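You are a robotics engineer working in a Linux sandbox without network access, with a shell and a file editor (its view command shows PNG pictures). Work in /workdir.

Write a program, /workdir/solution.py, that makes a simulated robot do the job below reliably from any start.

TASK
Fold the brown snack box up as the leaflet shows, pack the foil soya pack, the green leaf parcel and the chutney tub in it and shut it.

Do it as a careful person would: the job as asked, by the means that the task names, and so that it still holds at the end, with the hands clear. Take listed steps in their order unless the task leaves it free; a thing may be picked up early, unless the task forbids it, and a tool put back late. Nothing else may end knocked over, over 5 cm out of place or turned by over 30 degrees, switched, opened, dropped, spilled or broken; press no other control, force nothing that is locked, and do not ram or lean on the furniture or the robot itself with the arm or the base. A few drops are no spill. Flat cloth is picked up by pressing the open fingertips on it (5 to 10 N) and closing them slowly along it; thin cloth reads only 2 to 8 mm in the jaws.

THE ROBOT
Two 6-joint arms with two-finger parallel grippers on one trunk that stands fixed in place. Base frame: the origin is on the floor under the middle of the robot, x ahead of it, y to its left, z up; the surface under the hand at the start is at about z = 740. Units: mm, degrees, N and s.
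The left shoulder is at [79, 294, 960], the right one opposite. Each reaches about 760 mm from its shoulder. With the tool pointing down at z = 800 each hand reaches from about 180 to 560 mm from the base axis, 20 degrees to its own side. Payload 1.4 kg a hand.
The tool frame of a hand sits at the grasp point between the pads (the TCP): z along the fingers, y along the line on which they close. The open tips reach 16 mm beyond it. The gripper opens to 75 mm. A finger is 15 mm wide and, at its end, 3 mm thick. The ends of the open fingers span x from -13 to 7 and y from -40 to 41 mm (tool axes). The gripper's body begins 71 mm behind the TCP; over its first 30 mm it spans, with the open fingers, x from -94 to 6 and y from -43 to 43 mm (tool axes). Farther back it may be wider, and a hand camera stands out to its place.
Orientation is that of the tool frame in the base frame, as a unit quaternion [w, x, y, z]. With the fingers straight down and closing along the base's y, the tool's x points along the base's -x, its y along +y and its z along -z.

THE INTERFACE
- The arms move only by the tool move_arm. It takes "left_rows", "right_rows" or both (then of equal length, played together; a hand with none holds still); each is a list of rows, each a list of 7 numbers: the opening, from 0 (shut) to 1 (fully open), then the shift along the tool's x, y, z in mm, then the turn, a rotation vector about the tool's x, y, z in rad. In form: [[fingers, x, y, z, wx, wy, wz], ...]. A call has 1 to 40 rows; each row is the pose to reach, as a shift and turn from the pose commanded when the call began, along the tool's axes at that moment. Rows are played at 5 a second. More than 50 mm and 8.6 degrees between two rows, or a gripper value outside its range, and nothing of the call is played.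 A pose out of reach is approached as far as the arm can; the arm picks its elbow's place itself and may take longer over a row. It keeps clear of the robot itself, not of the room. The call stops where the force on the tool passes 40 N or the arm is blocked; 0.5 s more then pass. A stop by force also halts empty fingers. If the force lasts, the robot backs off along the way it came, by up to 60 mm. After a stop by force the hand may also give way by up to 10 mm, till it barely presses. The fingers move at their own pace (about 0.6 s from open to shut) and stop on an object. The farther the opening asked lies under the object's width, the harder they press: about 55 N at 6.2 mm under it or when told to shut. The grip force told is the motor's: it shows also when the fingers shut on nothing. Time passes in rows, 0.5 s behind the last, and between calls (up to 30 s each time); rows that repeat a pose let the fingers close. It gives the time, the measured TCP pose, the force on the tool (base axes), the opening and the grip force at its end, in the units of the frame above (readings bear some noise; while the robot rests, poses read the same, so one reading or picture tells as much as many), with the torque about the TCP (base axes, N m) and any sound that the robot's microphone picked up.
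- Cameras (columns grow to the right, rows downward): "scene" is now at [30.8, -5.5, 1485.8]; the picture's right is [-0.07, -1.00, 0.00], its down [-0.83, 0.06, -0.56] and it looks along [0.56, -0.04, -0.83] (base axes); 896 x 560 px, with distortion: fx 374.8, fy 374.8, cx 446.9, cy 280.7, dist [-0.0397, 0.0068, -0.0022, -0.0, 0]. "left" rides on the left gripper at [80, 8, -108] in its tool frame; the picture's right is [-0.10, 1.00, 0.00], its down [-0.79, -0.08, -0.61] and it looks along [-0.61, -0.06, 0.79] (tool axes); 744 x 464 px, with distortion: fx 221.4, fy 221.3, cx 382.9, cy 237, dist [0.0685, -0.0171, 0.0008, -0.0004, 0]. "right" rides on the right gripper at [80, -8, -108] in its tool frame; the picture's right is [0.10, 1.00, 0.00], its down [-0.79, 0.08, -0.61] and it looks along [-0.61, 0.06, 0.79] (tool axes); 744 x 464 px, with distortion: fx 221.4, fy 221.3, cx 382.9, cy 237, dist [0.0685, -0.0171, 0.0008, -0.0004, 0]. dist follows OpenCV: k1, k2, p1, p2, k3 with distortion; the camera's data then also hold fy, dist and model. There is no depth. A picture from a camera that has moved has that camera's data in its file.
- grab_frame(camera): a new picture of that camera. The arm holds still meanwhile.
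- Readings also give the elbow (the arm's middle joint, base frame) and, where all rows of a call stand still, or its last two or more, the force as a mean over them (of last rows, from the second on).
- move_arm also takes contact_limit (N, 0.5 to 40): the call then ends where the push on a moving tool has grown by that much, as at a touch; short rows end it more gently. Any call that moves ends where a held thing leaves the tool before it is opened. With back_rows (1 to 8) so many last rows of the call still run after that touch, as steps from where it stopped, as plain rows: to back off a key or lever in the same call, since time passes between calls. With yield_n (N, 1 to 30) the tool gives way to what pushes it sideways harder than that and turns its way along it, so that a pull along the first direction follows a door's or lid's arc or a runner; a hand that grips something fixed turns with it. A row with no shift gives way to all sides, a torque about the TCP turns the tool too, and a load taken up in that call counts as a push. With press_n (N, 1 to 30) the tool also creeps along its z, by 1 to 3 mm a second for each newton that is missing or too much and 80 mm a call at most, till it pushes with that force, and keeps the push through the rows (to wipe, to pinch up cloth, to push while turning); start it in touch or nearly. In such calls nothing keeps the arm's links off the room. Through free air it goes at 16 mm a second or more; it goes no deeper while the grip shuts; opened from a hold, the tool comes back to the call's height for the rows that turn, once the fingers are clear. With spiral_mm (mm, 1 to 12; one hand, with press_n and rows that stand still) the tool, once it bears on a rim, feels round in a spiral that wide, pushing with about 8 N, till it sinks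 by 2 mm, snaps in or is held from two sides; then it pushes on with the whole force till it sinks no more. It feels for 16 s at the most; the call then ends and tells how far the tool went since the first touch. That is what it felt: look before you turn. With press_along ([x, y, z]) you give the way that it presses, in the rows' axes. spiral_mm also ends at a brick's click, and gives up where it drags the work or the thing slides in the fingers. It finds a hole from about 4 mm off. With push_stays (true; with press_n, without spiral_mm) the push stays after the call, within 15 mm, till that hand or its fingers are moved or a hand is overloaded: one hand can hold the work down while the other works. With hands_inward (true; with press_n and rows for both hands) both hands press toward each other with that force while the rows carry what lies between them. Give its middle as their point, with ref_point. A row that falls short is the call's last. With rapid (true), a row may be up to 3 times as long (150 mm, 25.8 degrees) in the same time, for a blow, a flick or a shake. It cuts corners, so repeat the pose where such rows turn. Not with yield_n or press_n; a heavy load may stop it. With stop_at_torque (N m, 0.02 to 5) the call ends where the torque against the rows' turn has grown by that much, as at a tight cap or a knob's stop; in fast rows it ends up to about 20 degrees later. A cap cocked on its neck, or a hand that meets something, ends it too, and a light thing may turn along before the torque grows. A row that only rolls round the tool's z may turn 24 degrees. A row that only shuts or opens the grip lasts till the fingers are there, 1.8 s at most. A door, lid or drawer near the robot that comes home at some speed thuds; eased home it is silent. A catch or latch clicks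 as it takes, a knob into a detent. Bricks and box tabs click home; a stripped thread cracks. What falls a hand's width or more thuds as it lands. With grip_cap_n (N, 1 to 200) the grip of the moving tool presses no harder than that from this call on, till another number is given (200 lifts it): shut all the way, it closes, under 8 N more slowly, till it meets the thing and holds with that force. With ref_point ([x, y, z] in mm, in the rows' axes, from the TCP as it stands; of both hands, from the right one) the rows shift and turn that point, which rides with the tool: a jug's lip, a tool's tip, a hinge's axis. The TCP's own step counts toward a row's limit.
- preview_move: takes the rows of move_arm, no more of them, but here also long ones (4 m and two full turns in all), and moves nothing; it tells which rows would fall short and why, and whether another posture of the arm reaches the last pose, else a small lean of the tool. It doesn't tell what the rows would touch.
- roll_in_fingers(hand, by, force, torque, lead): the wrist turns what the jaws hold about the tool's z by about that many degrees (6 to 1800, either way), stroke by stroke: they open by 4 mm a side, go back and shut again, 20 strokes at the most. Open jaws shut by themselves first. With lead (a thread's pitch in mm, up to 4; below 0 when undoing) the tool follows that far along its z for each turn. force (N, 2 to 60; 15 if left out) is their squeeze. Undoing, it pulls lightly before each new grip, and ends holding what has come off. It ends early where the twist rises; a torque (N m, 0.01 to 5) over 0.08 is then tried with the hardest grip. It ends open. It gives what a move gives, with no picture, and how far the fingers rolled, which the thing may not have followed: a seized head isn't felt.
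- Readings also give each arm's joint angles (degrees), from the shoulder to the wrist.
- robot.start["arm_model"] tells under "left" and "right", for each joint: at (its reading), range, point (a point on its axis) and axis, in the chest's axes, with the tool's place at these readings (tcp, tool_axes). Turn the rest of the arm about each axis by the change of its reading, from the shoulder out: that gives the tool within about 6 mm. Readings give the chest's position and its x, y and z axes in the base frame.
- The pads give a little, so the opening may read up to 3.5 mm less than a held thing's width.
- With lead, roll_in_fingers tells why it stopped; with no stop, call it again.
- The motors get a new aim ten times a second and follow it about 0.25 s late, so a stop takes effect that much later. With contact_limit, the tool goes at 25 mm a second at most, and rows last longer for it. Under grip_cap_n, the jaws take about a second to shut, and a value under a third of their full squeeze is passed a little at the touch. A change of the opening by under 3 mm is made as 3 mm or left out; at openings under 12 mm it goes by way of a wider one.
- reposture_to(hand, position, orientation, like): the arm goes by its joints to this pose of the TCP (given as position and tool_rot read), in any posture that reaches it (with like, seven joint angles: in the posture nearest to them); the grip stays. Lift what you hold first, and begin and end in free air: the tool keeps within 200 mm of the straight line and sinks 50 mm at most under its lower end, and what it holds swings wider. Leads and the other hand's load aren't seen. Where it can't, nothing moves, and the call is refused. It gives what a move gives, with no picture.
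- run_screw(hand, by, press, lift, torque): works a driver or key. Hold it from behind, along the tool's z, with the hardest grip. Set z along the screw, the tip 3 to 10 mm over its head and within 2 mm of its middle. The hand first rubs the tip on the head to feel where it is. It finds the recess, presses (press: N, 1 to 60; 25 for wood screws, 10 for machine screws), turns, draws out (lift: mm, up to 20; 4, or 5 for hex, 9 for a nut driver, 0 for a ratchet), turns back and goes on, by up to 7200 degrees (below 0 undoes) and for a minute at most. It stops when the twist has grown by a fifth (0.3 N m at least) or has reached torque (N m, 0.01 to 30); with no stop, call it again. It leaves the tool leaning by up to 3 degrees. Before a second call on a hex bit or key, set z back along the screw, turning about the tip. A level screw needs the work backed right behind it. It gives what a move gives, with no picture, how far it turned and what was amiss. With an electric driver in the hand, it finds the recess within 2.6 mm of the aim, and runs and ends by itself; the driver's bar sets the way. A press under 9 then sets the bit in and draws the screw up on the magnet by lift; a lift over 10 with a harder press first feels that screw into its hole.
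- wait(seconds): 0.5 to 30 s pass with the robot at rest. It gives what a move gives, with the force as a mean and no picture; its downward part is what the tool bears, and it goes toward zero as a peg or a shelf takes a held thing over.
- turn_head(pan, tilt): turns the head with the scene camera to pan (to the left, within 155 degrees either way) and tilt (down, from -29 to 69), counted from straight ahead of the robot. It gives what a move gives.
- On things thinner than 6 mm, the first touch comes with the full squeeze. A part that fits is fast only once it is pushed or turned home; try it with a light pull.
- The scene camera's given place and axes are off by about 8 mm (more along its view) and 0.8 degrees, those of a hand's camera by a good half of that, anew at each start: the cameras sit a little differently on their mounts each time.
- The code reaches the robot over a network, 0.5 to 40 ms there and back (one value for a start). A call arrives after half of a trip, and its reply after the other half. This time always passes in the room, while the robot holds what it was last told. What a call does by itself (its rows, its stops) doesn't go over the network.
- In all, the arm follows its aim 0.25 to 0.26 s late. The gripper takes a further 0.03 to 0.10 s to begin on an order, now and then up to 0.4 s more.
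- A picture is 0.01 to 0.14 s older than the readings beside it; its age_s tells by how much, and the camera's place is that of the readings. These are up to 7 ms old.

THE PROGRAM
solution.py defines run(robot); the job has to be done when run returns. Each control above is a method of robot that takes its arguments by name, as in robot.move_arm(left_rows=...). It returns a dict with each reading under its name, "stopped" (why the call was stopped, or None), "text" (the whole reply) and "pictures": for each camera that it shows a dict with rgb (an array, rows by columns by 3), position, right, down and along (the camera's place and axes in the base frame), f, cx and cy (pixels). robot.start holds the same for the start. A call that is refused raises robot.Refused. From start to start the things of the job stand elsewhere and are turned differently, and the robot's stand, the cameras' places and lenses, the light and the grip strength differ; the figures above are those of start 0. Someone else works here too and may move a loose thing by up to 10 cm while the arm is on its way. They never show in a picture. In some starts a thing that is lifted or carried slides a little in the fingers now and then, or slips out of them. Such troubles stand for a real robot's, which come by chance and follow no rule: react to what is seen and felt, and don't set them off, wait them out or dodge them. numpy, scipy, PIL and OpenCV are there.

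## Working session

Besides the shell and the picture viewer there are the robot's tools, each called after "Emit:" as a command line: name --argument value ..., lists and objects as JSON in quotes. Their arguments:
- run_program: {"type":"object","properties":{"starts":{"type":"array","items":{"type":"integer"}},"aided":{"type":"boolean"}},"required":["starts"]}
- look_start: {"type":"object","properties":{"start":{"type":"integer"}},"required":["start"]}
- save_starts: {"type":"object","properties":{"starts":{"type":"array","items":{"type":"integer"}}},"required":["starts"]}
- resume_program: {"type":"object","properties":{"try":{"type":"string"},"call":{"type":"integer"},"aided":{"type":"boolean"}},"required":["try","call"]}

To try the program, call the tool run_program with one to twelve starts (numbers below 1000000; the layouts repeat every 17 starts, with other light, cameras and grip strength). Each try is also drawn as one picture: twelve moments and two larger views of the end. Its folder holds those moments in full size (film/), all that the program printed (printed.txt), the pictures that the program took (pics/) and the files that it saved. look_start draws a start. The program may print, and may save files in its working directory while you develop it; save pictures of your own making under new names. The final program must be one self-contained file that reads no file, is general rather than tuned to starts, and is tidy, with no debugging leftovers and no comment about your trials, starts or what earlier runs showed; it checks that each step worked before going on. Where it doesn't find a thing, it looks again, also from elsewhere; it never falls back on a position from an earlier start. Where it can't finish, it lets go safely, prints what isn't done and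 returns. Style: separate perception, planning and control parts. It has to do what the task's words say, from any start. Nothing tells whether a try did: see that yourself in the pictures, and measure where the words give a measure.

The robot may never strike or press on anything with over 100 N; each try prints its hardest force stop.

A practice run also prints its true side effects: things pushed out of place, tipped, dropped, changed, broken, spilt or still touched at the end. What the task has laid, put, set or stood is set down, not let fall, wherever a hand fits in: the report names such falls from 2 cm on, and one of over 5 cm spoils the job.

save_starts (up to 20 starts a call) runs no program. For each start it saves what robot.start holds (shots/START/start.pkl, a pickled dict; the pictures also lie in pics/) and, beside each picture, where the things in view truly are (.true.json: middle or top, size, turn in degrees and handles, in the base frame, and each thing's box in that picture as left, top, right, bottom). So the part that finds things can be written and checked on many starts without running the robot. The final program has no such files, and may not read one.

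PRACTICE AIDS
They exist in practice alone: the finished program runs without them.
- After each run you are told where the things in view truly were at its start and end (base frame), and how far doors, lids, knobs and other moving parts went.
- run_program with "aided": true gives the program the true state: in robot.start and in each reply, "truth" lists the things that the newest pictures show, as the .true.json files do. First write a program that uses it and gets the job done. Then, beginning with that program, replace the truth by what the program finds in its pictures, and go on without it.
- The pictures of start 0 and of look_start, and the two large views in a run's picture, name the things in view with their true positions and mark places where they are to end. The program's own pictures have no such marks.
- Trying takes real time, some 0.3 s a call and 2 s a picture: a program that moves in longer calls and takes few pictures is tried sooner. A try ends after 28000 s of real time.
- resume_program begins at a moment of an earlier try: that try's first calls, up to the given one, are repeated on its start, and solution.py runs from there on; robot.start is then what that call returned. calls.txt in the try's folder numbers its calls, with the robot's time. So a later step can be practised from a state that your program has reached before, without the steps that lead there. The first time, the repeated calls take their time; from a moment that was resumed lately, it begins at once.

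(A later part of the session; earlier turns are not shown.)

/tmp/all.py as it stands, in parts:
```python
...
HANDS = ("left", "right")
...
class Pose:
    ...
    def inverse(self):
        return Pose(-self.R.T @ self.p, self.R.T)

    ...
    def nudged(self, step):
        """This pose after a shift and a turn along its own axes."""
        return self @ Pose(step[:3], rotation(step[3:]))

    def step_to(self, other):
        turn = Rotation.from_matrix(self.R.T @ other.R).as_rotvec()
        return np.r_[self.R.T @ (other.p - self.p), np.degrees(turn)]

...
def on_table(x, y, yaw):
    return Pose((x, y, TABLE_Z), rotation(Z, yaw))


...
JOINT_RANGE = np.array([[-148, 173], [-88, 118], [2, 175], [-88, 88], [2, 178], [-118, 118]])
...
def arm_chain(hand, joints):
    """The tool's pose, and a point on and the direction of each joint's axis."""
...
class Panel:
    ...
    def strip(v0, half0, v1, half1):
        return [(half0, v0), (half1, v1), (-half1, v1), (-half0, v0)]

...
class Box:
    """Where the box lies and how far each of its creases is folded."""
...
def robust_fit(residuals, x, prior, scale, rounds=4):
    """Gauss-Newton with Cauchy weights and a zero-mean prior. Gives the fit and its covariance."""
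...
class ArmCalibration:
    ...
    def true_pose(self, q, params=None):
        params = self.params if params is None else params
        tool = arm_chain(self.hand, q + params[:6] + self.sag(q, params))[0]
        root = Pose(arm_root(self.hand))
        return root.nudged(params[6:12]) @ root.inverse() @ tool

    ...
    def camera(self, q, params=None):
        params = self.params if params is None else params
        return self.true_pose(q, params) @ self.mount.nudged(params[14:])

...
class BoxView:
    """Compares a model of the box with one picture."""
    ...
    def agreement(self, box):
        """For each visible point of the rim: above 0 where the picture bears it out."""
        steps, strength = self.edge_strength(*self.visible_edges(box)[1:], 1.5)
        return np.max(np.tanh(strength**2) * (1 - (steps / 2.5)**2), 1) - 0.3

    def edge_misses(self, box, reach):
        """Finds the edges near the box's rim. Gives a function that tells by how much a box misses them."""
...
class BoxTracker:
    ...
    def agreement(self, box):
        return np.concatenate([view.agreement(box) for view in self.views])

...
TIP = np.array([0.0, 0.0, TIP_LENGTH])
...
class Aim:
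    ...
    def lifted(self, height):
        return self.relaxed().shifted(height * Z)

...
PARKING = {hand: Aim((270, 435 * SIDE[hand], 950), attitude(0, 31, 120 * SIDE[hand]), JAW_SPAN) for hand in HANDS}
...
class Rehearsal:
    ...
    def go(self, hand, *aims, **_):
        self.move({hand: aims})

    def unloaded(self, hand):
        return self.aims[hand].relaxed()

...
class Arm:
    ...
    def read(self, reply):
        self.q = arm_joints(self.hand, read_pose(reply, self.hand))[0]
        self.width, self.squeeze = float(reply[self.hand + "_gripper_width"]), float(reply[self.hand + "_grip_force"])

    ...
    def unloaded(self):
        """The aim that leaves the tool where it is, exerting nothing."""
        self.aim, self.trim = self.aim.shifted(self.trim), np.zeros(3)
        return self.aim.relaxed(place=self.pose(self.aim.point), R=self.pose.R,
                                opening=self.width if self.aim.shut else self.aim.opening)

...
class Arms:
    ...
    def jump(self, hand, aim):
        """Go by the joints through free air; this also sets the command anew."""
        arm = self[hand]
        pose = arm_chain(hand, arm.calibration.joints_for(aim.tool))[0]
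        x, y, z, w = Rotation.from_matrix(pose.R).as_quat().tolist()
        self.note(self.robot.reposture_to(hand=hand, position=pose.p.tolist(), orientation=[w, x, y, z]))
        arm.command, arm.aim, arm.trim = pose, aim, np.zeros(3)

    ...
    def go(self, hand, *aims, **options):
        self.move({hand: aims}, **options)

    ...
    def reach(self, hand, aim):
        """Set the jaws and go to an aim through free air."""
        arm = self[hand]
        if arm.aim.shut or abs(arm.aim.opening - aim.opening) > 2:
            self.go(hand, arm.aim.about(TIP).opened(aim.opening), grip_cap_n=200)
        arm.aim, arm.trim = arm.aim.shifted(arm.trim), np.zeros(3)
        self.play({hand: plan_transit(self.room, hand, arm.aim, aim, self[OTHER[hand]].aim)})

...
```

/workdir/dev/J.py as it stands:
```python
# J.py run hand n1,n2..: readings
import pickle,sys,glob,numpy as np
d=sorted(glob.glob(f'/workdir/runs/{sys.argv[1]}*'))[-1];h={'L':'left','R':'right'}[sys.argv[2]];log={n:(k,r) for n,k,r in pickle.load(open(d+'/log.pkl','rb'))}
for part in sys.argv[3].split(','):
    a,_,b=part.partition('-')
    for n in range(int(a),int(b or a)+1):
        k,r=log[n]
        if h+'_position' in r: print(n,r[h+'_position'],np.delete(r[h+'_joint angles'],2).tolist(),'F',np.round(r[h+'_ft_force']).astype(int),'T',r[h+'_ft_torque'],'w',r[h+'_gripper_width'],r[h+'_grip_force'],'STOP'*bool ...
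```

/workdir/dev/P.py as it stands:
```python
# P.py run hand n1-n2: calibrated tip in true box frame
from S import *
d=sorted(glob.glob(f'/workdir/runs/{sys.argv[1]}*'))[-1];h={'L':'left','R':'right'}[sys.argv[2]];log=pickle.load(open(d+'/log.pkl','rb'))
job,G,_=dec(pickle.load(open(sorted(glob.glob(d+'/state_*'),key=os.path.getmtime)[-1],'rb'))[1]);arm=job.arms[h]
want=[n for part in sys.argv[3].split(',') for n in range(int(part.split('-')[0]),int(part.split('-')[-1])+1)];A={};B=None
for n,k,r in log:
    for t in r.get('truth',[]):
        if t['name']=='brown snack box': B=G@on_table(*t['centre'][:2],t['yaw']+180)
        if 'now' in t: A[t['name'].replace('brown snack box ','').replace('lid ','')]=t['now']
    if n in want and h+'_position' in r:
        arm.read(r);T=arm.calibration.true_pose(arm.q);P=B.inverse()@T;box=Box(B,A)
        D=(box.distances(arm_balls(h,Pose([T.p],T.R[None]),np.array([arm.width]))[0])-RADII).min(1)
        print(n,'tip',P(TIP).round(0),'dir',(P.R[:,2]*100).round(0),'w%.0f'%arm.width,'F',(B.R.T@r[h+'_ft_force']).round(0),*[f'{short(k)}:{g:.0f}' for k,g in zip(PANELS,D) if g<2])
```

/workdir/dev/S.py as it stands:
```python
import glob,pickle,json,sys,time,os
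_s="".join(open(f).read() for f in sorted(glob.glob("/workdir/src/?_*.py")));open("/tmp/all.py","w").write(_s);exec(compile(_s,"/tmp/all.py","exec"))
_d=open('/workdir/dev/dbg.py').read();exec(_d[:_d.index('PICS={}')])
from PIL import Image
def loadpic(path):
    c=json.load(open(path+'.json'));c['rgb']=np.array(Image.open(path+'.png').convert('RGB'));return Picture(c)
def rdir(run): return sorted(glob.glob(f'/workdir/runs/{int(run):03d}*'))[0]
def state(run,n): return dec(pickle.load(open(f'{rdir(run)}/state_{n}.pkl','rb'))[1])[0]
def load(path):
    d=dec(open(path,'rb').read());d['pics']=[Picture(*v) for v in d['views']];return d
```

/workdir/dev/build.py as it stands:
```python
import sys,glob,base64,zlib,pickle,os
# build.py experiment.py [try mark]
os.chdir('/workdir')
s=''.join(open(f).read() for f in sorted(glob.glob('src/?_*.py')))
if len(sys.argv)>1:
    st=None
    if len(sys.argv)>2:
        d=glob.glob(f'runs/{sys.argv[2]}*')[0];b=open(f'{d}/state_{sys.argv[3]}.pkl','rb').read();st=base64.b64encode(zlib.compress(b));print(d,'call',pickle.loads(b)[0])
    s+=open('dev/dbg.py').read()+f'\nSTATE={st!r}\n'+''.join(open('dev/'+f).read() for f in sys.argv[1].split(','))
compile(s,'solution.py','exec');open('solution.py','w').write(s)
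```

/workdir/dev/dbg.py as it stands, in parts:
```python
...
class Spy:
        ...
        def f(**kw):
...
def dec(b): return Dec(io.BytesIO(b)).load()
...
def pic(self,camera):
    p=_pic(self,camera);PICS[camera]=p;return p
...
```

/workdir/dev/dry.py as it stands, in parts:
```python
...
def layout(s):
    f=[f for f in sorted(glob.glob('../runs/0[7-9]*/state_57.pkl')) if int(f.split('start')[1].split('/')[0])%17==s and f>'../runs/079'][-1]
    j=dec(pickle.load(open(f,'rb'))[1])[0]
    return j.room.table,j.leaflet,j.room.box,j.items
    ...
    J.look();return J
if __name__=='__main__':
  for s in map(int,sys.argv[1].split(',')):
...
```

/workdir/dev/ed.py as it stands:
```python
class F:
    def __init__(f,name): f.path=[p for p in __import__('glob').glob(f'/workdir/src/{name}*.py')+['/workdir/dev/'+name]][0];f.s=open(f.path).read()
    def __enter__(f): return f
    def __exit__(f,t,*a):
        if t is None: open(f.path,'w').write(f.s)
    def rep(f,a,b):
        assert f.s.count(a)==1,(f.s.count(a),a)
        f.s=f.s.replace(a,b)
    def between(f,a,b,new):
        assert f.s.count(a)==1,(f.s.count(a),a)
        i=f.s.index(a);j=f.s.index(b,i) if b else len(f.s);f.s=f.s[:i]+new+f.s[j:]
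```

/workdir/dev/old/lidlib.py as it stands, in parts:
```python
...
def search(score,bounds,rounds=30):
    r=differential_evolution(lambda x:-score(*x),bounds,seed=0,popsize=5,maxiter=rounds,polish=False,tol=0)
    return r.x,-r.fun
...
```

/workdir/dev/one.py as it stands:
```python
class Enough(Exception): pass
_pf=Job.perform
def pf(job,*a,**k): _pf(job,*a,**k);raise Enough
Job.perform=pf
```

```bash
cd /workdir/dev; for s in 23 24 25 26; do echo == $s; tail -8 ../runs/081_start$s/log.txt | cut -c1-260; done
```

```text
== 23
466   look (411,-65,-24) BW=1
466 raise_back_wall  P0 
475 ! moved box
475 ! INT the box has moved
478 ! back_out right hand out of reach, approached as far as the arm can row 7 (row 7: joint 4 at its end (1 is at the shoulder); short by 10.0 mm and 0.0 degrees)
482 ! park/reach right hand out of reach, approached as far as the arm can row 9 (row 9: joint 4 at its end (1 is at the shoulder); short by 11.0 mm and 1.0 degrees)
482 FAILED Interrupted('right hand out of reach, approached as far as the arm can: row 9 (row 9: joint 4 at its end (1 is at the shoulder); short by 11.0 mm and  []
482 end t=862 cpu=83 @(411,-65,741,-24,t0) RS=89 LS=90 RFE=90 LFE=90 RBE=91 LBE=90 FW=90 WT=80 IW=99 tub(444,293,750,t0) soya(355,262,750,t0) leaf(531,272,750,t0)
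== 24
462 ! roll_fron:61 heard click, click
474   look (396,-64,-25) ERR[-2.3  0.2 -0.3] FW=88 WT=78 IW=98
474 raise_back_wall tilt-11 P2 
483 ! moved box
483 ! INT the box has moved
488 ! park/reach right hand out of reach, approached as far as the arm can row 2 (row 2: joint 4 at its end (1 is at the shoulder); short by 12.0 mm and 1.0 degrees)
488 FAILED Interrupted('right hand out of reach, approached as far as the arm can: row 2 (row 2: joint 4 at its end (1 is at the shoulder); short by 12.0 mm and  []
488 end t=930 cpu=112 @(398,-65,741,-25,t0) RS=89 LS=90 RFE=90 LFE=90 RBE=90 LBE=90 FW=90 WT=80 IW=100 tub(453,217,750,t0) soya(306,355,750,t0) leaf(486,346,750,t0)
== 25
498 fold_lid_panel yaw90 handle_along-7 LW tilt58 along-30 peak156 seconds25 lead26 swing27 turn0 P6 FL:3
507 ! moved box
507 ! INT the box has moved
510 ! back_out left hand out of reach, approached as far as the arm can row 7 (row 7: joint 4 at its end (1 is at the shoulder); short by 7.0 mm and 0.0 degrees)
511 ! park/reach left hand out of reach, approached as far as the arm can row 3 (row 3: joint 4 at its end (1 is at the shoulder); short by 3.0 mm and 1.0 degrees)
512 ! park/reach left hand out of reach, approached as far as the arm can row 6 (row 6: joint 4 at its end (1 is at the shoulder); short by 11.0 mm and 1.0 degrees)
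512 FAILED Interrupted('left hand out of reach, approached as far as the arm can: row 6 (row 6: joint 4 at its end (1 is at the shoulder); short by 11.0 mm and 1 []
512 end t=931 cpu=96 @(433,21,741,-30,t0) RS=89 LS=90 RFE=90 LFE=90 RBE=91 LBE=89 FW=90 WT=80 IW=99 BW=17 LID=-3 tub(509,188,750,t0) soya(503,259,750,t0) leaf(374,259,750,t0)
== 26
509 ! roll_fron:61 heard click, click
521   look (406,-69,-25) FW=89 WT=77 IW=100
521 raise_back_wall along8 P2 
530 ! moved box
530 ! INT the box has moved
535 ! park/reach right hand out of reach, approached as far as the arm can row 1 (row 1: joint 4 at its end (1 is at the shoulder); short by 11.0 mm and 1.0 degrees)
535 FAILED Interrupted('right hand out of reach, approached as far as the arm can: row 1 (row 1: joint 4 at its end (1 is at the shoulder); short by 11.0 mm and  []
535 end t=936 cpu=92 @(407,-69,741,-25,t0) RS=90 LS=90 RFE=90 LFE=90 RBE=90 LBE=90 FW=90 WT=80 IW=99 tub(345,201,750,t0) soya(497,259,750,t0) leaf(311,260,750,t0)
```

```bash
cd /workdir/dev; bash L 081_start17 | head -30; bash T 081_start17 57 125 | head -70
```

```text
/workdir/runs/081_start17
57 ready views 11 11 G [ 11.6 -11.2  -0.1] leaflet [ 738. -184.   -5.  442.]
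57 set_aside x380 left flip0 soya(423,180,27) y260 P0  loc [-2.   3.2  0.6] err [-1.4  1.1 -0.4] => (470,-80,14)
77 set_aside x500 turn-16 left flip0 spin-39 lean-31 tub(676,137,0) y212 P7  loc [ 6.8 -4.5  0. ] err [ 7.9 -5.1  0.1] => (470,-80,14)
108 pry left yaw90 tilt25 along-23 RS P10  => (467,-79,14) RS=-1 RFE=1 RBE=1
120 pry left yaw90 tilt25 along-16 RS P9  => (465,-79,15) RS=-1 RFE=1 RBE=2
133 pry left yaw90 tilt25 along-14 RS P9  => (462,-78,15) RS=-2 RFE=2 RBE=2
150 pry left yaw90 tilt25 along-8 RS P8  => (459,-78,15) RS=-0 RFE=1 RBE=2
162 pry left yaw90 tilt25 along-4 RS P8  => (456,-77,15) RS=-1 RFE=1 RBE=2
174 pry left yaw90 tilt25 RS P8  => (454,-77,15) RS=-1 RFE=1 RBE=2
186 pry left yaw90 tilt25 RS P9  => (451,-77,15) RS=-0 RFE=1 RBE=1
203 pry left yaw90 tilt24 RS P9  => (449,-77,15) RS=-1 RFE=1 RBE=2
215 pry left yaw90 tilt22 RS P10  => (444,-76,15) RS=-1 RFE=1 RBE=2
227 pry left yaw90 tilt22 along-5 RS P11  => (444,-76,15) RS=23 RFE=1 RBE=1
240 pry left yaw90 tilt23 RS P10  => (442,-76,15) RS=38 RFE=0 RBE=1
252 pry left yaw90 tilt25 along7 RS P9  => (440,-75,15) ERR[ 2.1  0.2 -0.7] RS=71 RFE=-2 RBE=-0
264 FAILED Failed('the right side does not stay up') []
264 end t=447 cpu=51 @(438,-76,741,15,t0) RS=73 tub(499,210,750,t0) soya(381,259,750,t0) leaf(555,303,750,t0)
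# 57 ready views 11 11 G [11.6 -11.2 -0.1] leaflet [738. -184. -5. 442.]
# 57 set_aside x380 left flip0 soya(423,180,27) y260 P0 
58 :9/pick_up:3/reach L14 F[-3 2 2] w75.0 @(470,-79,741,14,t0) 
# 61 locate [-2. 3.2 0.6] err [-1.4 1.1 -0.4]
62 :9/pick_up:5 L5 F[0 0 2] w75.0 
63 :9/pick_up:7 L7 F[-2 0 2] w52.5 
64 :10/put_down:5 L4 F[0 0 -3] w52.5 soya(419,183,781,t1)
65 :10/put_down:6 L7 F[2 0 -2] w52.5 soya(380,259,784,t1)
69 :10/put_down:11 L5 F[-1 0 2] w52.5 soya(381,259,751,t0)
70 :10/put_down:13 L4 F[0 0 2] w61.3 
71 :10/put_down:14 L4 F[1 -2 -2] w61.3 
# 77 look (470,-80,14)
# 77 set_aside x500 turn-16 left flip0 spin-39 lean-31 tub(676,137,0) y212 P7 
# 87 locate [6.8 -4.5 0. ] err [7.9 -5.1 0.1]
88 :9/pick_up:5 L5 F[0 0 1] w72.0 
94 :9/pick_up:7 L7 F[6 -2 2] w46.4 
95 :10/put_down:5 L4 F[-2 1 -1] w46.4 tub(673,135,782,t0)
96 :10/put_down:6 L18 F[4 -1 -1] w46.4 tub(498,210,782,t1)
100 :10/put_down:11 L5 F[0 -1 1] w46.4 tub(500,210,755,t0)
101 :10/put_down:13 L4 F[-1 0 1] w55.4 tub(500,210,750,t0)
102 :10/put_down:14 L4 F[0 -1 -1] w55.4 
# 108 look (470,-80,14)
# 108 pry left yaw90 tilt25 along-23 RS P10 
112 :17 L10 F[1 1 18] w74.8 
113 :18 L6 F[0 -5 26] w67.8 @(468,-79,741,14,t0) 
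114 :20 L14 F[6 -6 24] w2.3 
115 :24 L14 F[-3 1 -1] w75.0 
# 120 look (467,-79,14) RS=-1 RFE=1 RBE=1
# 120 pry left yaw90 tilt25 along-16 RS P9 
125 :17 L10 F[0 -1 18] w74.8 
```

```bash
cd /workdir/dev; python M.py 081 | cut -c1-420; python M.py 079 | cut -c1-330
```

```text
start17 v11,11 as as [87 locate [ 6.8 -4.5 0. ] err [ 7.9 -5.1 0.1]] p-1 p-1 p-2 p-0 p-1 p-1 p-0 p-1 p-1 p23 p38 p71 264 FAILED Failed('the right side does not stay up') [] t=447 @(438,-76,741,15,t0) RS=73 tub(499,210,750,t0) soya(381,259,750,t0) leaf(555,303,750,t0)
start18 v11,11 as p22 p39 p70 c85 s p20 p37 p71 c91 s e89 s e90 s e90 e90 s 432:FW++89 BW <490 moved box> <490 INT box has moved>0 BW <503 moved box> <503 INT box has moved>0 BW <521 moved box> <521 INT box has moved>1 BW <535 moved box> <535 INT box has moved>0 544 FAILED Failed('the back wall does not come up') [] t=962 @(412,-104,741,-31,t0) WT=80 IW=99 tub(398,249,750,t0) soya(307,224,750,t0) leaf(470,277,750,t0)
start20 v11,11 as <64 set_aside:10/put_down:5 row 4 (left ): held thing left tool>INT as as p21 p36 p68 c93 p25 p52 p71 c95 s e88 s e91 s e89 e91 s 456:FW++89 BW26 s w87 s w87 w61 pk pk <736 pack:4/put_down:5 row 6 (left ): held thing left tool>INT <739 back_out left row 7 (row 7: joint 4 at its end (1 is at shoulder); short by 9.0 mm and 0.0 de> pk pk 802:SH86,91 848 DONE t=1461 @(395,-19,741,3,t0) WT=80 IW=99
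start21 v11,11 as as as p15 p29 p70 c86 s p16 p31 p66 c89 e89 e88 e91 s e90 426 FAILED Failed('there is no room to roll front wall') [] t=756 @(368,-92,742,3,t0) RS=85 LS=84 tub(477,198,750,t0) soya(322,267,750,t0) leaf(497,259,750,t0)
start23 v11,11 as p22 p38 p69 c88 p20 p38 p71 c91 s e88 e88 e90 e93 s 372:FW++89 BW <421 moved box> <421 INT box has moved>1 BW <439 moved box> <439 INT box has moved>1 BW <457 moved box> <457 INT box has moved> <461 park/reach right row 1 (row 1: arm can't take that pose from this posture; short by 0.0 mm an>1 BW <475 moved box> <475 INT box has moved> <478 back_out right row 7 (row 7: joint 4 at its end (1 is at sh
start24 v11,11 p27/21 p44 p70 c89 s p16 p29 p <175 pry:20 row 1 (right ): 40 N >INT30 p64 c <211 crease_ov:10 row 16 (right ): blocked ( on something outside)>86 s e88 s e92 e88 s e91 s 422:FW++88 BW <483 moved box> <483 INT box has moved> <488 park/reach right row 2 (row 2: joint 4 at its end (1 is at shoulder); short by 12.0 mm and 1.> 488 FAILED Interrupted('right hand out of reach, approached as far as the arm ca
start25 v11,10 as as 101:rk as p15 p29 p65 c83 p27 p51 p72 c90 s e89 e89 e91 e92 s 421:FW++88 BW15 s w <507 moved box> <507 INT box has moved> <510 back_out left row 7 (row 7: joint 4 at its end (1 is at shoulder); short by 7.0 mm and 0.0 de> <511 park/reach left row 3 (row 3: joint 4 at its end (1 is at shoulder); short by 3.0 mm and 1.0 > <512 park/reach left row 6 (row 6: joint 4 at its end (1 is at shoulder); sho
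start26 v11,11 as as as p26 p55 p72 c89 s p22 p64 c95 s e86 s e90 s e91 s e91 s 472:FW++89 BW <530 moved box> <530 INT box has moved> <535 park/reach right row 1 (row 1: joint 4 at its end (1 is at shoulder); short by 11.0 mm and 1.> 535 FAILED Interrupted('right hand out of reach, approached as far as the arm can: row 1 (row 1: joint 4 at its end (1 is at the shoulder); short by 11.0 mm and [] t=936 @(407,-69,741,-2
start28 v11,11 as as 117:rk 134:rk as [160 locate unseen err [ 2.4 -0.2 0.1]] p <192 pry:20 row 13 (right ): blocked ( on something outside)>17 p <209 pry:20 row 13 (right ): blocked>30 p <221 pry:20 row 13 (right ): blocked>73 c95 p23 p54 p72 c <287 crease_ov:13 stopped stopped (right ): blocked ( on something outside)> <287 crease_ov:13 stopped (right ) blocked ( on something outside)> <288 crease_ov:14 right row 2
start29 v11,11 as p21 p37 p <133 pry:24 row 2 (left ): 40 N >INT69 c <153 crease_ov:11 row 14 (right ): blocked ( on something outside)>77 s c91 p20 p36 p70 c89 e87 s e90 e91 s e90 s 427:FW <462 roll_fron:50 left row 1 (row 1: arm can't take that pose from this posture; short by 0.0 mm a> <464 roll_fron:51/release:2 row 7 (left ): held thing left tool>++89 BW11 BW <517 moved box> <517 INT box has moved>12 BW <535 mov
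start32 v11,11 as as <99 set_aside:10/put_down:5 row 4 (left ): held thing left tool>INT <102 back_out left row 7 (row 7: joint 4 at its end (1 is at shoulder); short by 21.0 mm and 1.0 d> as <126 set_aside:10/put_down:6 row 2 (left ): held thing left tool>INT <129 back_out left row 7 (row 7: joint 4 at its end (1 is at shoulder); short by 11.0 mm and 0.0 d> as 167:rk 181:rk 198:rk 215:rk p20 p35 p71 s c86 p25 p53 p7
start33 v11,11 as as p26 p70 c93 s p15 p28 p59 c85 s e88 e90 e88 e90 s 412:FW++88 BW26 s <491 moved box> <491 INT box has moved> s <509 moved box> <509 INT box has moved> w(P24)81 w91 s w87 w60 pk pk pk 748:SH86,95 789 DONE t=1403 @(390,-18,741,5,t0) FL=85
start0 v11,11 as as [93 locate [6.7 1.5 0. ] err [ 6.2 0.3 -0.4]] p21 p39 p71 c88 s p <208 pry:20 row 13 (right ): blocked ( on something outside)>27 p <222 pry:20 row 13 (right ): blocked>72 c93 s e88 e89 e91 e92 s 419:FW89 480:FW <500 roll_fron:49 row 5 (left ): blocked>++89 BW11/28,20/-1 BW23/29,6/-1 w80/86 w92 s w90 w62 pk p
start2 v11,11 as p <90 pry:20 row 13 (right ): blocked ( on something outside)>16 p <106 pry:20 row 13 (right ): blocked ( on something outside)>27 p <123 pry:20 row 13 (right ): blocked>71 c95 s p1 p3 p23 p37 p72 c92 s e89 s e90 s e90 e91 s 467:FW89 527:FW++89 BW28,-1 s w87 s w87 w61 pk pk pk 816:SH88,91 862 DONE t=1542 @(393,-
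start3 v11,11 as as p(P28)-3 p(P28)10 p(P27)23 p(P29)29 p(P28)48 p(P33)66 s c87 p24 p41 p71 c95 e <302 INT foil soya pack has moved>-39 e88 e91 e88 s e92 s 473:FW89 528:FW++89 BW17/26,11/-2 w85 s w88 w61 pk pk pk 811:SH88,92 849 DONE t=1469 @(386,-20,741,4,t0)
start4 v11,11 as as p26 p51 p71 c87 s p23 p <213 pry:24 row 4 (right ): 40 N >INT36 p68 c <241 crease_ov:11 row 20 (right ): blocked ( on something outside)>78 c <256 crease_ov:13 stopped stopped (right ): blocked> <256 crease_ov:13 stopped (right ) blocked>85 s e88 e91 e88 e92 s 418:FW88 476:FW++ <511 roll_fron:55 row 1 (left )
start5 v11,11 as as p25 p57 c90 p18 p32 p67 c94 s e87 s e89 s e92 e91 s 421:FW++88 BW30,-3 s w87 s w87 w62 pk pk pk 693:SH88,91 741 DONE t=1306 @(386,-24,741,8,t0)
start8 v11,11 as as p(P22)8 p(P22)17 p(P22)22 p(P22)25 p(P23)28 p(P23)50 s p72 c85 p20 p32 p70 c <317 crease_ov:11 row 20 (right ): blocked ( on something outside)>76 c <335 crease_ov:11 row 20 (right ): blocked ( on something outside)>83 s e89 e91 e91 e91 s 513:FW90 567:FW80/90 616:FW80/90 672:FW80/90 717 FAILED Failed('the fro
start10 v11,11 as as <85 INT green leaf parcel has moved> as <103 INT green leaf parcel has moved> as <117 INT green leaf parcel has moved> as <135 INT green leaf parcel has moved> as <151 INT green leaf parcel has moved> as <164 INT green leaf parcel has moved> as [183 locate unseen err [ 0.7 -1.3 -0. ]] 198:rk as p25 p <273 pr
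start11 v11,11 as as 112:rk 129:rk as [155 locate unseen err [ 2.1 0.2 -0.1]] p <187 pry:20 row 13 (right ): blocked ( on something outside)>21 p <204 pry:20 row 13 (right ): blocked>27 p <216 pry:20 row 13 (right ): blocked>72 c <227 crease_ov:11 row 18 (right ): 40 N >INT75 c91 s p3 p24 p61 c90 s e91 s e89 e89 s e89 s 533:FW78
start13 v11,11 as as as p26 p50 p71 c90 s p23 p40 p71 c92 s e86 s e91 s e86 s e91 s 490:FW++88 BW28,0 s w87 s w89 w60 pk pk pk 773:SH88,91 815 DONE t=1463 @(387,-20,741,6,t0) WT=80 IW=99
start14 v11,11 as 86:rk 103:rk 120:rk as <145 INT green leaf parcel has moved> as as(P32) p <204 pry:20 row 14 (right ): blocked ( on something outside)>23 p <221 pry:20 row 13 (right ): blocked>31 p <238 pry:20 row 13 (right ): blocked>73 c92 s p24 p61 c84 s e88 e91 e90 e91 s 496:FW <523 roll_fron:50 left row 1 (row 1: arm can'
```

```bash
cd /workdir/dev; cat > prystat.py <<'E'
import glob,re,sys
rows=[]
for d in sorted(glob.glob('/workdir/runs/*')):
    if int(d.split('/')[-1][:3])<int(sys.argv[1]): continue
    try: L=open(d+'/log.txt').read().split('\n')
    except: continue
    A={'RS':0,'LS':0};cur=None;pos=''
    for l in L:
        w=l.split()
        if len(w)<2: continue
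        if w[1]=='pry': cur=l
        elif w[1]=='look':
            m=re.search(r'([LR]S)=(-?\d+)',l)
            if cur and m:
                if A[m[1]]<8:
                    g=lambda k,df=0:int((re.search(k+r'(-?\d+)',cur) or [0,df])[1])
                    rows.append((cur.split()[2],m[1],g('yaw'),g('tilt'),g('lean',45),int(m[2]),w[2],d.split('/')[-1].replace('_start','_')))
                cur=None
            if m: A[m[1]]=int(m[2])
from itertools import groupby
for k,g in groupby(sorted(rows),key=lambda r:r[:3]):
    print(*k,':',' '.join(f't{r[3]}'+(f'l{r[4]}' if r[4]<45 else '')+f'>{r[5]}' for r in g))
E
python prystat.py 77; python P.py 081_start17 L 109-115; python J.py 081_start17 L 111-114
```

```text
left LS -90 : t-25>20 t0>27
left RS 90 : t8>3 t9>1 t10>23 t16>22 t19>24 t22>-1 t22>23 t24>-1 t24>21 t25>-2 t25>-1 t25>-1 t25>-1 t25>-1 t25>0 t25>0 t25>20 t25>21
right LS -90 : t0>16 t0>27 t18>23
right LS 90 : t0>15 t0>17 t0>20 t0>21 t0>22 t0>25 t0>25 t0>26 t0>26 t0>26 t0>26 t3>22 t3>25 t9>24 t10>27 t17>25
right RS -90 : t-25l25>-3 t-25l25>10 t-25l40>21 t-13>22 t-12l37>15 t-11>23 t-9l37>15 t-9>3 t-9>24 t-8l39>16 t-8>20 t-4>20 t3l38>18
right RS 90 : t-25l38>23 t-15l35>16 t-5l25>8 t16l42>23
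109 tip [-111.   26.   25.] dir [  4. -42. -91.] w75 F [-1.  3.  0.]
112 tip [-117.   19.   -0.] dir [  2. -41. -91.] w75 F [ 1.  1. 18.] base:-3
113 tip [-118.   25.  -10.] dir [ -0. -38. -92.] w68 F [-2. -5. 26.] base:-6 RS:-2
114 tip [-74.  20.  -2.] dir [-60. -41. -69.] w2 F [ 4. -7. 24.] base:-5
115 tip [-79.  33.  71.] dir [-61. -42. -67.] w75 F [-3.  2. -1.]
112 [327.0, -104.5, 767.5] [56.0, 43.3, 98.4, 8.0, 84.2, -16.5] F [ 1  1 18] T [-0.12, 0.48, -0.06] w 74.8 0.1 
113 [322.9, -99.4, 757.3] [55.9, 44.8, 97.7, 9.6, 83.4, -17.0] F [ 0 -5 26] T [0.15, -0.19, 0.22] w 67.8 10.2 
114 [375.8, -80.6, 748.8] [38.2, 72.4, 50.7, 53.4, 44.7, -27.9] F [ 6 -6 24] T [0.09, 0.32, 0.02] w 2.3 0.0 
```

```bash
cd /workdir/dev; cat step.py; cat > /tmp/a.py <<'E'
from ed import F
with F('e') as f:
    f.rep("""            pose = arm_chain(self.hand, q + strain * (1 + self.GIVE) + self.drift * self.friction)[0]
""","""            ahead = q + strain * (1 + self.GIVE) + self.drift * self.friction
            pose = arm_chain(self.hand, np.clip(ahead, *JOINT_RANGE.T))[0]
""")
    f.rep("""            self.reach(hand, PARKING[hand])
            self.jump(hand, PARKING[hand])""","""            try:
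                self.reach(hand, PARKING[hand])
            except Interrupted:
                self.go(hand, self.unloaded(hand).lifted(50), step=12)
                self.reach(hand, PARKING[hand])
            self.jump(hand, PARKING[hand])""")
E
python - </tmp/a.py; python - <<'E'
import pickle
s=pickle.load(open('/workdir/shots/0/start.pkl','rb'));m=s['arm_model']['left']
print(m if not isinstance(m,dict) else {k:(v if k!='joints' else [j['range'] for j in v]) for k,v in m.items()})
E
python build.py step.py,one.py 081_start17 108
```

```text
CHEAT=True
_mv=Arms.move
def mv(self,routes,**k):
    n=len(next(iter(routes.values())))
    if any(f.name in('reach','steady') for f in traceback.extract_stack()) or n>25: return _mv(self,routes,**k)
    for i in range(n):
        _mv(self,{h:[r[i]] for h,r in routes.items()},**{**k,'hold':k.get('hold',0)*(i==n-1)})
        C=self.room.box.pose.R
        print('    miss',*[np.round(C.T@self[h].miss()).astype(int) for h in routes],file=SPY.f2)
Arms.move=mv
{'at': [16.75, 13.95, 0.0, 89.97, 75.3, 90.24, 16.76], 'range': [[-148.0, 173.0], [-88.0, 118.0], [0.0, 0.0], [2.0, 175.0], [-88.0, 88.0], [2.0, 178.0], [-118.0, 118.0]], 'point': [[60.0, 300.0, -40.9], [79.1, 294.2, 0.0], [79.1, 294.2, 0.0], [140.1, 275.9, 256.2], [381.6, 203.2, 255.5], [420.4, 191.5, 182.0], [383.1, 202.9, 146.2]], 'axis': [[0.0, 0.0, -1.0], [0.2882, 0.9576, 0.0], [0.0, 0.0, 0.0], [0.2882, 0.9576, 0.0], [0.2882, 0.9576, 0.0], [0.9575, -0.2882, 0.0136], [-0.0143, -0.0001, 0.9999]], 'slides': [False, False, False, False, False, False, False], 'tcp': [341.0, 202.9, 14.6], 'tool_axes': [[-0.9999, -0.0001, -0.0143], [-0.0001, 1.0, 0.0001], [0.0143, 0.0001, -0.9999]]}
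runs/081_start17 call 108
```

Emit:
resume_program --try "081_start17" --call 108 --aided true

```text
start 17: the program ran to its end; ended at 179 s after 24 calls; force stops 0; side effects: none; picture: runs/082_start17/film.png
truly, at the start (base frame, mm): brown snack box middle [456.0, -72.0, 741.0], turned -165.0 degrees; foil soya pack middle [407.0, 190.0, 750.0], turned 29.0 degrees; brown snack box inside top [456.0, -74.0, 743.0], turned -165.0 degrees; green leaf parcel middle [540.0, 312.0, 750.0], turned 55.0 degrees; chutney tub middle [661.0, 146.0, 750.0], turned -19.0 degrees; brown snack box inner wall middle [409.0, 99.0, 741.0], turned to -0.0 degrees (shut 90.0, open 0.0); brown snack box right side middle [346.0, -102.0, 741.0], turned to 0.0 degrees (shut 90.0, open 0.0); brown snack box right front ear middle [316.0, 11.0, 741.0], turned to -0.0 degrees (shut 90.0, open 0.0); brown snack box wall top middle [417.0, 71.0, 741.0], turned to -0.0 degrees (shut 90.0, open 0.0); brown snack box right back ear middle [378.0, -215.0, 741.0], turned to 0.0 degrees (shut 90.0, open 0.0); brown snack box front wall middle [425.0, 42.0, 741.0], turned to -0.0 degrees (shut 90.0, open 0.0); brown snack box left front ear middle [534.0, 71.0, 741.0], turned to -0.0 degrees (shut 90.0, open 0.0); brown snack box back wall middle [487.0, -186.0, 741.0], turned to -0.0 degrees (shut 90.0, open 0.0); brown snack box right lid wing middle [418.0, -326.0, 741.0], turned to 0.0 degrees (shut 90.0, open 0.0); brown snack box left side middle [565.0, -43.0, 741.0], turned to 0.0 degrees (shut 90.0, open 0.0); brown snack box lid middle [516.0, -295.0, 741.0], turned to 0.0 degrees (shut 90.0, open 0.0)
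truly, at the end (base frame, mm): brown snack box middle [460.0, -55.0, 742.0], turned -168.0 degrees; foil soya pack middle [367.0, 267.0, 750.0], turned 0.0 degrees; brown snack box inside top [460.0, -57.0, 743.0], turned -168.0 degrees; green leaf parcel middle [540.0, 312.0, 750.0], turned 55.0 degrees; chutney tub middle [485.0, 218.0, 750.0], turned -35.0 degrees; brown snack box right lid wing middle [408.0, -306.0, 742.0], turned to 0.0 degrees (shut 90.0, open 0.0); brown snack box right back ear middle [373.0, -194.0, 742.0], turned to 0.0 degrees (shut 90.0, open 0.0); brown snack box lid flap middle [530.0, -387.0, 742.0], turned to -0.0 degrees (shut 90.0, open 0.0); brown snack box lid middle [507.0, -281.0, 742.0], turned to 0.2 degrees (shut 90.0, open 0.0); brown snack box back wall middle [484.0, -171.0, 742.0], turned to -0.3 degrees (shut 90.0, open 0.0); brown snack box right side middle [349.0, -79.0, 742.0], turned to 1.1 degrees (shut 90.0, open 0.0); brown snack box inner wall middle [423.0, 119.0, 742.0], turned to 0.0 degrees (shut 90.0, open 0.0)
truly, parts that move: brown snack box inner wall turns from 90 (shut) to 0 (open) degrees: -0 at the start, -0 to -0 on the way, 0 at the end; brown snack box right side turns from 90 (shut) to 0 (open) degrees: 0 at the start, 0 to 1.1 on the way, 1.1 at the end; brown snack box right front ear turns from 90 (shut) to 0 (open) degrees: -0 at the start, -0 to 0.1 on the way, -0 at the end; brown snack box wall top turns from 90 (shut) to 0 (open) degrees: -0 at the start, -0 to -0 on the way, 0 at the end; brown snack box right back ear turns from 90 (shut) to 0 (open) degrees: 0 at the start, 0 to 0.2 on the way, 0 at the end; brown snack box front wall turns from 90 (shut) to 0 (open) degrees: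 -0 at the start, -0 to 0.1 on the way, 0.1 at the end; brown snack box left front ear turns from 90 (shut) to 0 (open) degrees: -0 at the start, -0 to 0.1 on the way, 0.1 at the end; brown snack box back wall turns from 90 (shut) to 0 (open) degrees: -0 at the start, -0.3 to -0 on the way, -0.3 at the end
```

```bash
cd /workdir/dev; bash T 082 108 140; python P.py 082 L 111-122; python J.py 082 L 111-122
```

```text
# 108 pry left yaw90 tilt25 along-23 RS P10 
109 :16/reach L21 F[-3 5 0] w75.0 @(470,-79,741,14,t0) tub(499,210,750,t0) soya(381,259,750,t0) leaf(555,303,750,t0)
112 :17 L2 F[-1 4 0] w75.0 m [0 -1 0]
113 :17 L1 F[1 -2 1] w75.0 m [-1 3 -1]
114 :17 L1 F[-1 1 1] w75.0 m [-1 4 -2]
115 :17 L1 F[0 1 2] w75.0 m [-1 3 -1]
116 :17 L1 F[-1 1 3] w75.0 m [0 3 -1]
117 :17 L1 F[0 0 3] w75.0 m [0 3 -1]
118 :17 L3 F[2 -3 16] w74.8 m [4 5 0]
119 :18 L2 F[4 -4 25] w74.8 m [8 5 6]
# 120 ! :18 stopped stopped in row 4 (left hand): the arm was blocked (hand on something outside); the commanded pose is now the measured one
120 :18 L4 F[0 1 5] w63.6 m [7 3 0]
121 :20 L18 F[4 -6 25] w0.0 @(471,-76,742,14,t0) m [14 1 17]
122 :20 L3 F[2 -5 24] w0.0 m [13 -2 21]
123 :20 L3 F[2 -5 25] w0.0 m [15 -2 22]
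124 :20 L3 F[0 -6 25] w0.0 m [17 -2 25]
125 :24 L6 F[0 1 11] w0.0 m [-1 2 0]
126 :24 L5 F[7 -2 2] w74.8 @(466,-77,741,13,t0) m [5 0 0]
127 :24 L4 F[-6 2 1] w75.0 @(474,-62,742,11,t0) m [6 -6 7]
# 132 look (474,-63,11) RS=-0 RFE=2 RBE=2
# 132 FAILED Enough() ['repeat:step()', '<lambda>:repeat(lambda: self.raise_side(name), : self.angle(nam', 'raise_side:self.perform(pry if self.angle(name) < 56 else crea
# 132 end t=178 cpu=5 @(474,-62,742,11,t0) tub(499,210,750,t0) soya(381,259,750,t0) leaf(555,303,750,t0)
112 tip [-110.   18.   12.] dir [  4. -42. -91.] w75 F [-0.  4.  0.]
113 tip [-109.   14.    9.] dir [  5. -43. -90.] w75 F [ 1. -2.  1.]
114 tip [-109.   14.    8.] dir [  4. -43. -90.] w75 F [-1.  2.  1.]
115 tip [-109.   14.    5.] dir [  4. -43. -90.] w75 F [-0.  1.  2.]
116 tip [-110.   15.    5.] dir [  4. -43. -90.] w75 F [-0.  2.  3.]
117 tip [-110.   15.    5.] dir [  4. -43. -90.] w75 F [-0. -0.  3.]
118 tip [-115.   19.   -1.] dir [  2. -42. -91.] w75 F [ 1. -4. 16.] base:-3
119 tip [-120.   23.   -9.] dir [ -0. -40. -92.] w75 F [ 2. -5. 25.] base:-6 RS:-1
120 tip [-111.   15.    4.] dir [  2. -43. -90.] w64 F [1. 1. 5.] base:2 RS:1
121 tip [-121.   24.   -8.] dir [-26. -40. -88.] w0 F [ 3. -7. 25.] RS:-5
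122 tip [-115.   24.   -7.] dir [-40. -39. -83.] w0 F [ 0. -5. 24.] RS:-5
112 [333.7, -103.5, 780.8] [55.8, 41.7, 98.0, 9.3, 85.4, -17.7] F [-1  4  0] T [0.07, 0.06, -0.01] w 75.0 0.1 
113 [335.1, -106.5, 778.0] [55.9, 42.3, 98.0, 8.0, 85.4, -17.7] F [ 1 -2  1] T [0.05, 0.01, -0.04] w 75.0 0.1 
114 [335.3, -107.1, 776.5] [55.9, 42.5, 98.1, 7.6, 85.3, -17.6] F [-1  1  1] T [-0.01, -0.02, -0.02] w 75.0 0.1 
115 [334.8, -106.5, 774.0] [55.9, 42.8, 98.1, 7.5, 85.4, -17.6] F [0 1 2] T [0.04, 0.12, -0.03] w 75.0 0.0 
116 [334.5, -106.4, 773.6] [55.9, 42.8, 98.1, 7.5, 85.3, -17.6] F [-1  1  3] T [-0.02, 0.13, -0.03] w 75.0 0.1 
117 [334.2, -106.2, 773.5] [55.9, 42.9, 98.2, 7.5, 85.2, -17.6] F [0 0 3] T [0.04, 0.15, 0.01] w 75.0 0.2 
118 [328.3, -104.1, 767.4] [55.9, 43.4, 98.4, 7.8, 84.3, -16.3] F [ 2 -3 16] T [-0.03, 0.55, 0.1] w 74.8 0.1 
119 [322.8, -101.7, 758.3] [56.0, 44.5, 98.3, 8.3, 83.4, -16.1] F [ 4 -4 25] T [-0.01, 0.52, 0.09] w 74.8 0.1 
120 [332.6, -107.7, 772.6] [55.8, 43.2, 97.6, 8.1, 84.3, -17.0] F [0 1 5] T [0.11, -0.11, 0.03] w 63.6 0.0 STOP
121 [329.1, -94.7, 754.9] [49.3, 49.5, 89.5, 19.0, 66.8, -17.5] F [ 4 -6 25] T [0.07, 0.12, 0.04] w 0.0 27.9 
122 [336.5, -90.0, 751.5] [45.4, 55.1, 80.9, 27.7, 57.8, -18.7] F [ 2 -5 24] T [-0.02, 0.13, 0.07] w 0.0 27.5 
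```

```bash
cd /workdir/dev; cat > /tmp/a.py <<'E'
import glob,re,pickle,numpy as np
out=[]
for d in sorted(glob.glob('/workdir/runs/079*')+glob.glob('/workdir/runs/081*')):
    L=open(d+'/trace.txt').read().split('\n');log={n:r for n,k,r in pickle.load(open(d+'/log.pkl','rb'))}
    A={'RS':0,'LS':0};cur=None
    for l in L:
        w=l.split()
        if len(w)<3: continue
        if w[0]=='#' and w[2]=='pry': cur=l;n18=None
        elif w[1]=='pry:18': n18=int(w[0])
        elif w[0]=='#' and w[2]=='look':
            m=re.search(r'([LR]S)=(-?\d+)',l)
            if cur and m and n18:
                if A[m[1]]<8:
                    h=cur.split()[3];r=log[n18];g=lambda k,df=0:int((re.search(k+r'(-?\d+)',cur) or [0,df])[1])
                    out.append((m[1],h[0],g('yaw'),f"{d.split('start')[1]}:t{g('tilt')} w{r[h+'_gripper_width']:.0f} g{r[h+'_grip_force']:.0f}>{m[2]}"))
                cur=None
            if m: A[m[1]]=int(m[2])
from itertools import groupby
for k,g in groupby(sorted(out,key=lambda r:r[:3]),key=lambda r:r[:3]): print(*k,' | '.join(r[3] for r in g))
E
python /tmp/a.py; ls ../runs/081_start17/pics | sed -n '60,75p'
```

```text
LS l -90 8:t-25 w62 g13>20 | 24:t0 w65 g10>27
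LS r -90 0:t0 w70 g15>27 | 14:t18 w70 g14>23 | 2:t0 w65 g13>16
LS r 90 10:t0 w68 g16>25 | 11:t0 w67 g15>21 | 13:t0 w68 g15>26 | 3:t9 w67 g14>24 | 4:t0 w66 g13>26 | 5:t0 w67 g14>25 | 18:t0 w68 g12>22 | 20:t17 w69 g15>25 | 21:t0 w66 g16>15 | 23:t3 w67 g11>22 | 25:t10 w71 g14>27 | 26:t0 w67 g17>26 | 28:t0 w66 g15>17 | 29:t0 w68 g16>20 | 32:t3 w69 g15>25 | 33:t0 w71 g16>26
RS l 90 0:t25 w68 g11>21 | 10:t16 w65 g10>22 | 14:t19 w66 g16>24 | 2:t9 w72 g14>1 | 2:t8 w72 g13>3 | 2:t10 w65 g10>23 | 17:t25 w68 g10>-1 | 17:t25 w68 g12>-1 | 17:t25 w68 g12>-2 | 17:t25 w70 g10>-0 | 17:t25 w68 g11>-1 | 17:t25 w69 g10>-1 | 17:t25 w68 g12>-0 | 17:t24 w68 g11>-1 | 17:t22 w69 g11>-1 | 17:t22 w71 g15>23 | 29:t24 w65 g14>21 | 32:t25 w67 g9>20
RS r -90 11:t-9 w64 g9>3 | 11:t-9 w65 g7>24 | 13:t-11 w66 g12>23 | 3:t-25 w59 g8>-3 | 3:t-25 w68 g14>10 | 5:t3 w65 g8>18 | 18:t-8 w65 g13>20 | 20:t-25 w71 g15>21 | 21:t-8 w65 g16>16 | 23:t-4 w64 g12>20 | 25:t-12 w65 g16>15 | 26:t-13 w65 g16>22 | 33:t-9 w65 g12>15
RS r 90 4:t-25 w68 g15>23 | 8:t-5 w68 g15>8 | 24:t-15 w64 g15>16 | 28:t16 w65 g16>23
072_scene.png
073_left.json
073_left.png
079_left.json
079_left.png
080_scene.json
080_scene.png
089_scene.json
089_scene.png
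090_left.json
090_left.png
091_right.json
091_right.png
100_left.json
100_left.png
101_scene.json
```

```bash
cd /workdir/dev; sed -n '104,114p' ../runs/081_start17/calls.txt | cut -c1-150; ls ../runs/081_start17/pics/*.png | wc -l; grep -c grab_frame ../runs/081_start17/calls.txt;  ls ../runs/081_start17/pics/ | grep png | sed -n '28,50p' | tr '\n' ' '; cat ../runs/081_start17/pics/100_left.json | tr -d ' \n' | cut -c1-500
```

```text
104 144.6 s move_arm
105 145.3 s reposture_to
106 145.3 s grab_frame
107 145.3 s grab_frame
108 145.4 s grab_frame
109 153.2 s move_arm
110 153.2 s grab_frame
111 153.2 s grab_frame
112 155.8 s move_arm
113 157.5 s move_arm
114 161.7 s move_arm
104
101
066_scene.png 071_left.png 072_scene.png 073_left.png 079_left.png 080_scene.png 089_scene.png 090_left.png 091_right.png 100_left.png 101_scene.png 102_left.png 113_left.png 114_scene.png 123_scene.png 124_left.png 125_right.png 128_left.png 129_scene.png 137_scene.png 138_left.png 139_right.png 143_left.png {"position":[552.8,224.4,839.3],"right":[0.6674,0.7378,0.1012],"down":[0.162,-0.2765,0.9473],"along":[0.727,-0.6157,-0.304],"f":221.4,"cx":382.9,"cy":237.0,"fy":221.3,"dist":[0.0685,-0.0171,0.0008,-0.0004,0],"model":"radial","age_s":0.035}
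```

```bash
cd /workdir/dev; cat > lerr.py <<'E'
# lerr.py runglob manoeuvre: local calibration error at confirms (true tip - believed tip, box frame)
from S import *
def events(d):
    log=pickle.load(open(d+'/log.pkl','rb'));pics=sorted(glob.glob(d+'/pics/*.png'),key=lambda f:int(f.split('/')[-1].split('_')[0]))[3:]
    man={int(l.split()[0]):l.strip() for l in open(d+'/log.txt') if re.search(r' P\d+ ',l)}
    A={};B=None;last=None;k=0;cur=''
    for i,(n,kind,r) in enumerate(log):
        for t in r.get('truth',[]):
            if t['name']=='brown snack box': B=on_table(*t['centre'][:2],t['yaw']+180)
            if 'now' in t: A[t['name'].replace('brown snack box ','').replace('lid ','')]=t['now']
        if kind=='grab_frame':
            f=pics[k][:-4];k+=1;h=f.split('_')[-1]
            if h in HANDS and log[i-1][1]!='grab_frame' and n>57: yield n,cur,h,f,last,B,dict(A)
        else: last=r
        cur=man.get(n,cur)
def fit(pic,box):
    guess=pic.camera;v=BoxView(pic);x=np.zeros(6)
    for reach in (20,12,8,4,3,2):
        pic.camera=guess.nudged(x);m=v.edge_misses(box,reach)
        def res(x): pic.camera=guess.nudged(x);return m(box)
        x,_=robust_fit(res,x,(8,8,8,1.5,1.5,1.5),0.3+reach/6,2)
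    pic.camera=guess.nudged(x);return pic.camera,v.agreement(box).mean()
if __name__=='__main__':
  for d in sorted(glob.glob('/workdir/runs/'+sys.argv[1])):
    job,G,_=dec(pickle.load(open(d+'/state_57.pkl','rb'))[1]);o=[];seen=set()
    for n,cur,h,f,r,B,A in events(d):
        if sys.argv[2] not in cur: continue
        key=(h,re.search(r' [A-Z]{2,3} |$',cur)[0],re.search(r'yaw-?\d+|$',cur)[0])
        if key in seen: continue
        seen.add(key);arm=job.arms[h];arm.read(r);c=arm.calibration;pic=loadpic(f);pic.camera=c.camera(arm.q);box=Box(G@B,A)
        cam,ag=fit(pic,box);T=cam@c.mount.nudged(c.params[14:]).inverse();E=c.true_pose(arm.q)
        e=box.pose.R.T@(T(TIP)-E(TIP));w=box.pose.R.T@E.R@E.step_to(T)[3:]
        o.append(f'{h[0]}{key[1].strip()}{key[2][3:]} {np.round(e).astype(int)} r{np.linalg.norm(w):.1f} a{ag:.2f}')
    print(d.split('/')[-1],re.sub(' +',' ',' | '.join(o)),flush=True)
E
OMP_NUM_THREADS=1 python lerr.py '081*' pry > /tmp/o1 & OMP_NUM_THREADS=1 python lerr.py '079*' pry > /tmp/o2; wait; cat /tmp/o1 /tmp/o2
```

```text
081_start17 lRS90 [ 2 -2 -1] r0.1 a0.52
081_start18 rLS90 [ 0 -12 -3] r0.3 a0.42 | rRS-90 [ 1 -1 0] r0.9 a0.56
081_start20 rRS-90 [-1 -1 -1] r0.8 a0.44 | rLS90 [-1 -1 -2] r0.8 a0.53
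081_start21 rLS90 [ 0 -16 -3] r0.3 a0.40 | rRS-90 [ 1 -2 -1] r0.5 a0.58
081_start23 rLS90 [ 0 0 -2] r0.3 a0.45 | rRS-90 [ 1 -1 -1] r0.5 a0.48
081_start24 lLS-90 [ 1 4 -3] r0.9 a0.24 | rRS90 [ 1 -2 0] r0.5 a0.43
081_start25 rRS-90 [ 0 0 -1] r0.2 a0.55 | rLS90 [-4 0 -2] r0.7 a0.47
081_start26 rLS90 [-2 -2 -2] r0.3 a0.49 | rRS-90 [ 1 -4 0] r0.5 a0.54
081_start28 rLS90 [ -2 -18 -3] r0.5 a0.29 | rRS90 [ 1 0 -1] r0.6 a0.48
081_start29 lRS90 [ 0 -2 -2] r0.2 a0.57 | rLS90 [-2 -1 -3] r1.1 a0.53
081_start32 lRS90 [ 4 1 -2] r0.2 a0.55 | rLS90 [ 0 -2 -4] r1.1 a0.45
081_start33 rLS90 [-1 1 -2] r0.1 a0.50 | rRS-90 [ 1 -1 -1] r0.6 a0.55
079_start0 lRS90 [ 3 -1 -2] r0.3 a0.57 | rLS-90 [-1 -1 -1] r0.8 a0.48
079_start10 rLS90 [ 0 0 -3] r0.4 a0.42 | rLS-90 [ 0 -2 -1] r0.5 a0.29 | lRS90 [ 1 -1 0] r0.7 a0.51
079_start11 rLS90 [-2 -7 -4] r0.5 a0.42 | rRS-90 [-1 -4 -1] r0.5 a0.53
079_start13 rLS90 [-1 1 -2] r0.4 a0.53 | rRS-90 [ 2 -2 0] r0.5 a0.54
079_start14 rLS-90 [ 0 -1 -3] r0.8 a0.42 | lRS90 [-1 -1 -1] r0.7 a0.52
079_start2 rLS-90 [-1 -4 -1] r0.1 a0.52 | lRS90 [2 5 0] r0.9 a0.47
079_start3 rRS-90 [ 0 -1 -1] r0.4 a0.54 | rRS90 [ 1 -3 -1] r0.4 a0.58 | rLS90 [-1 0 -3] r0.9 a0.53
079_start4 rLS90 [-1 0 -3] r0.5 a0.41 | rRS90 [-1 1 -2] r0.9 a0.43
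079_start5 rLS90 [ 0 0 -2] r0.2 a0.51 | rRS-90 [ 2 -2 0] r0.4 a0.46
079_start8 rRS90 [ 1 -3 -1] r0.1 a0.31 | lRS90 [-1 -4 -2] r0.5 a0.41 | lLS-90 [-2 -3 -1] r0.5 a0.51
```

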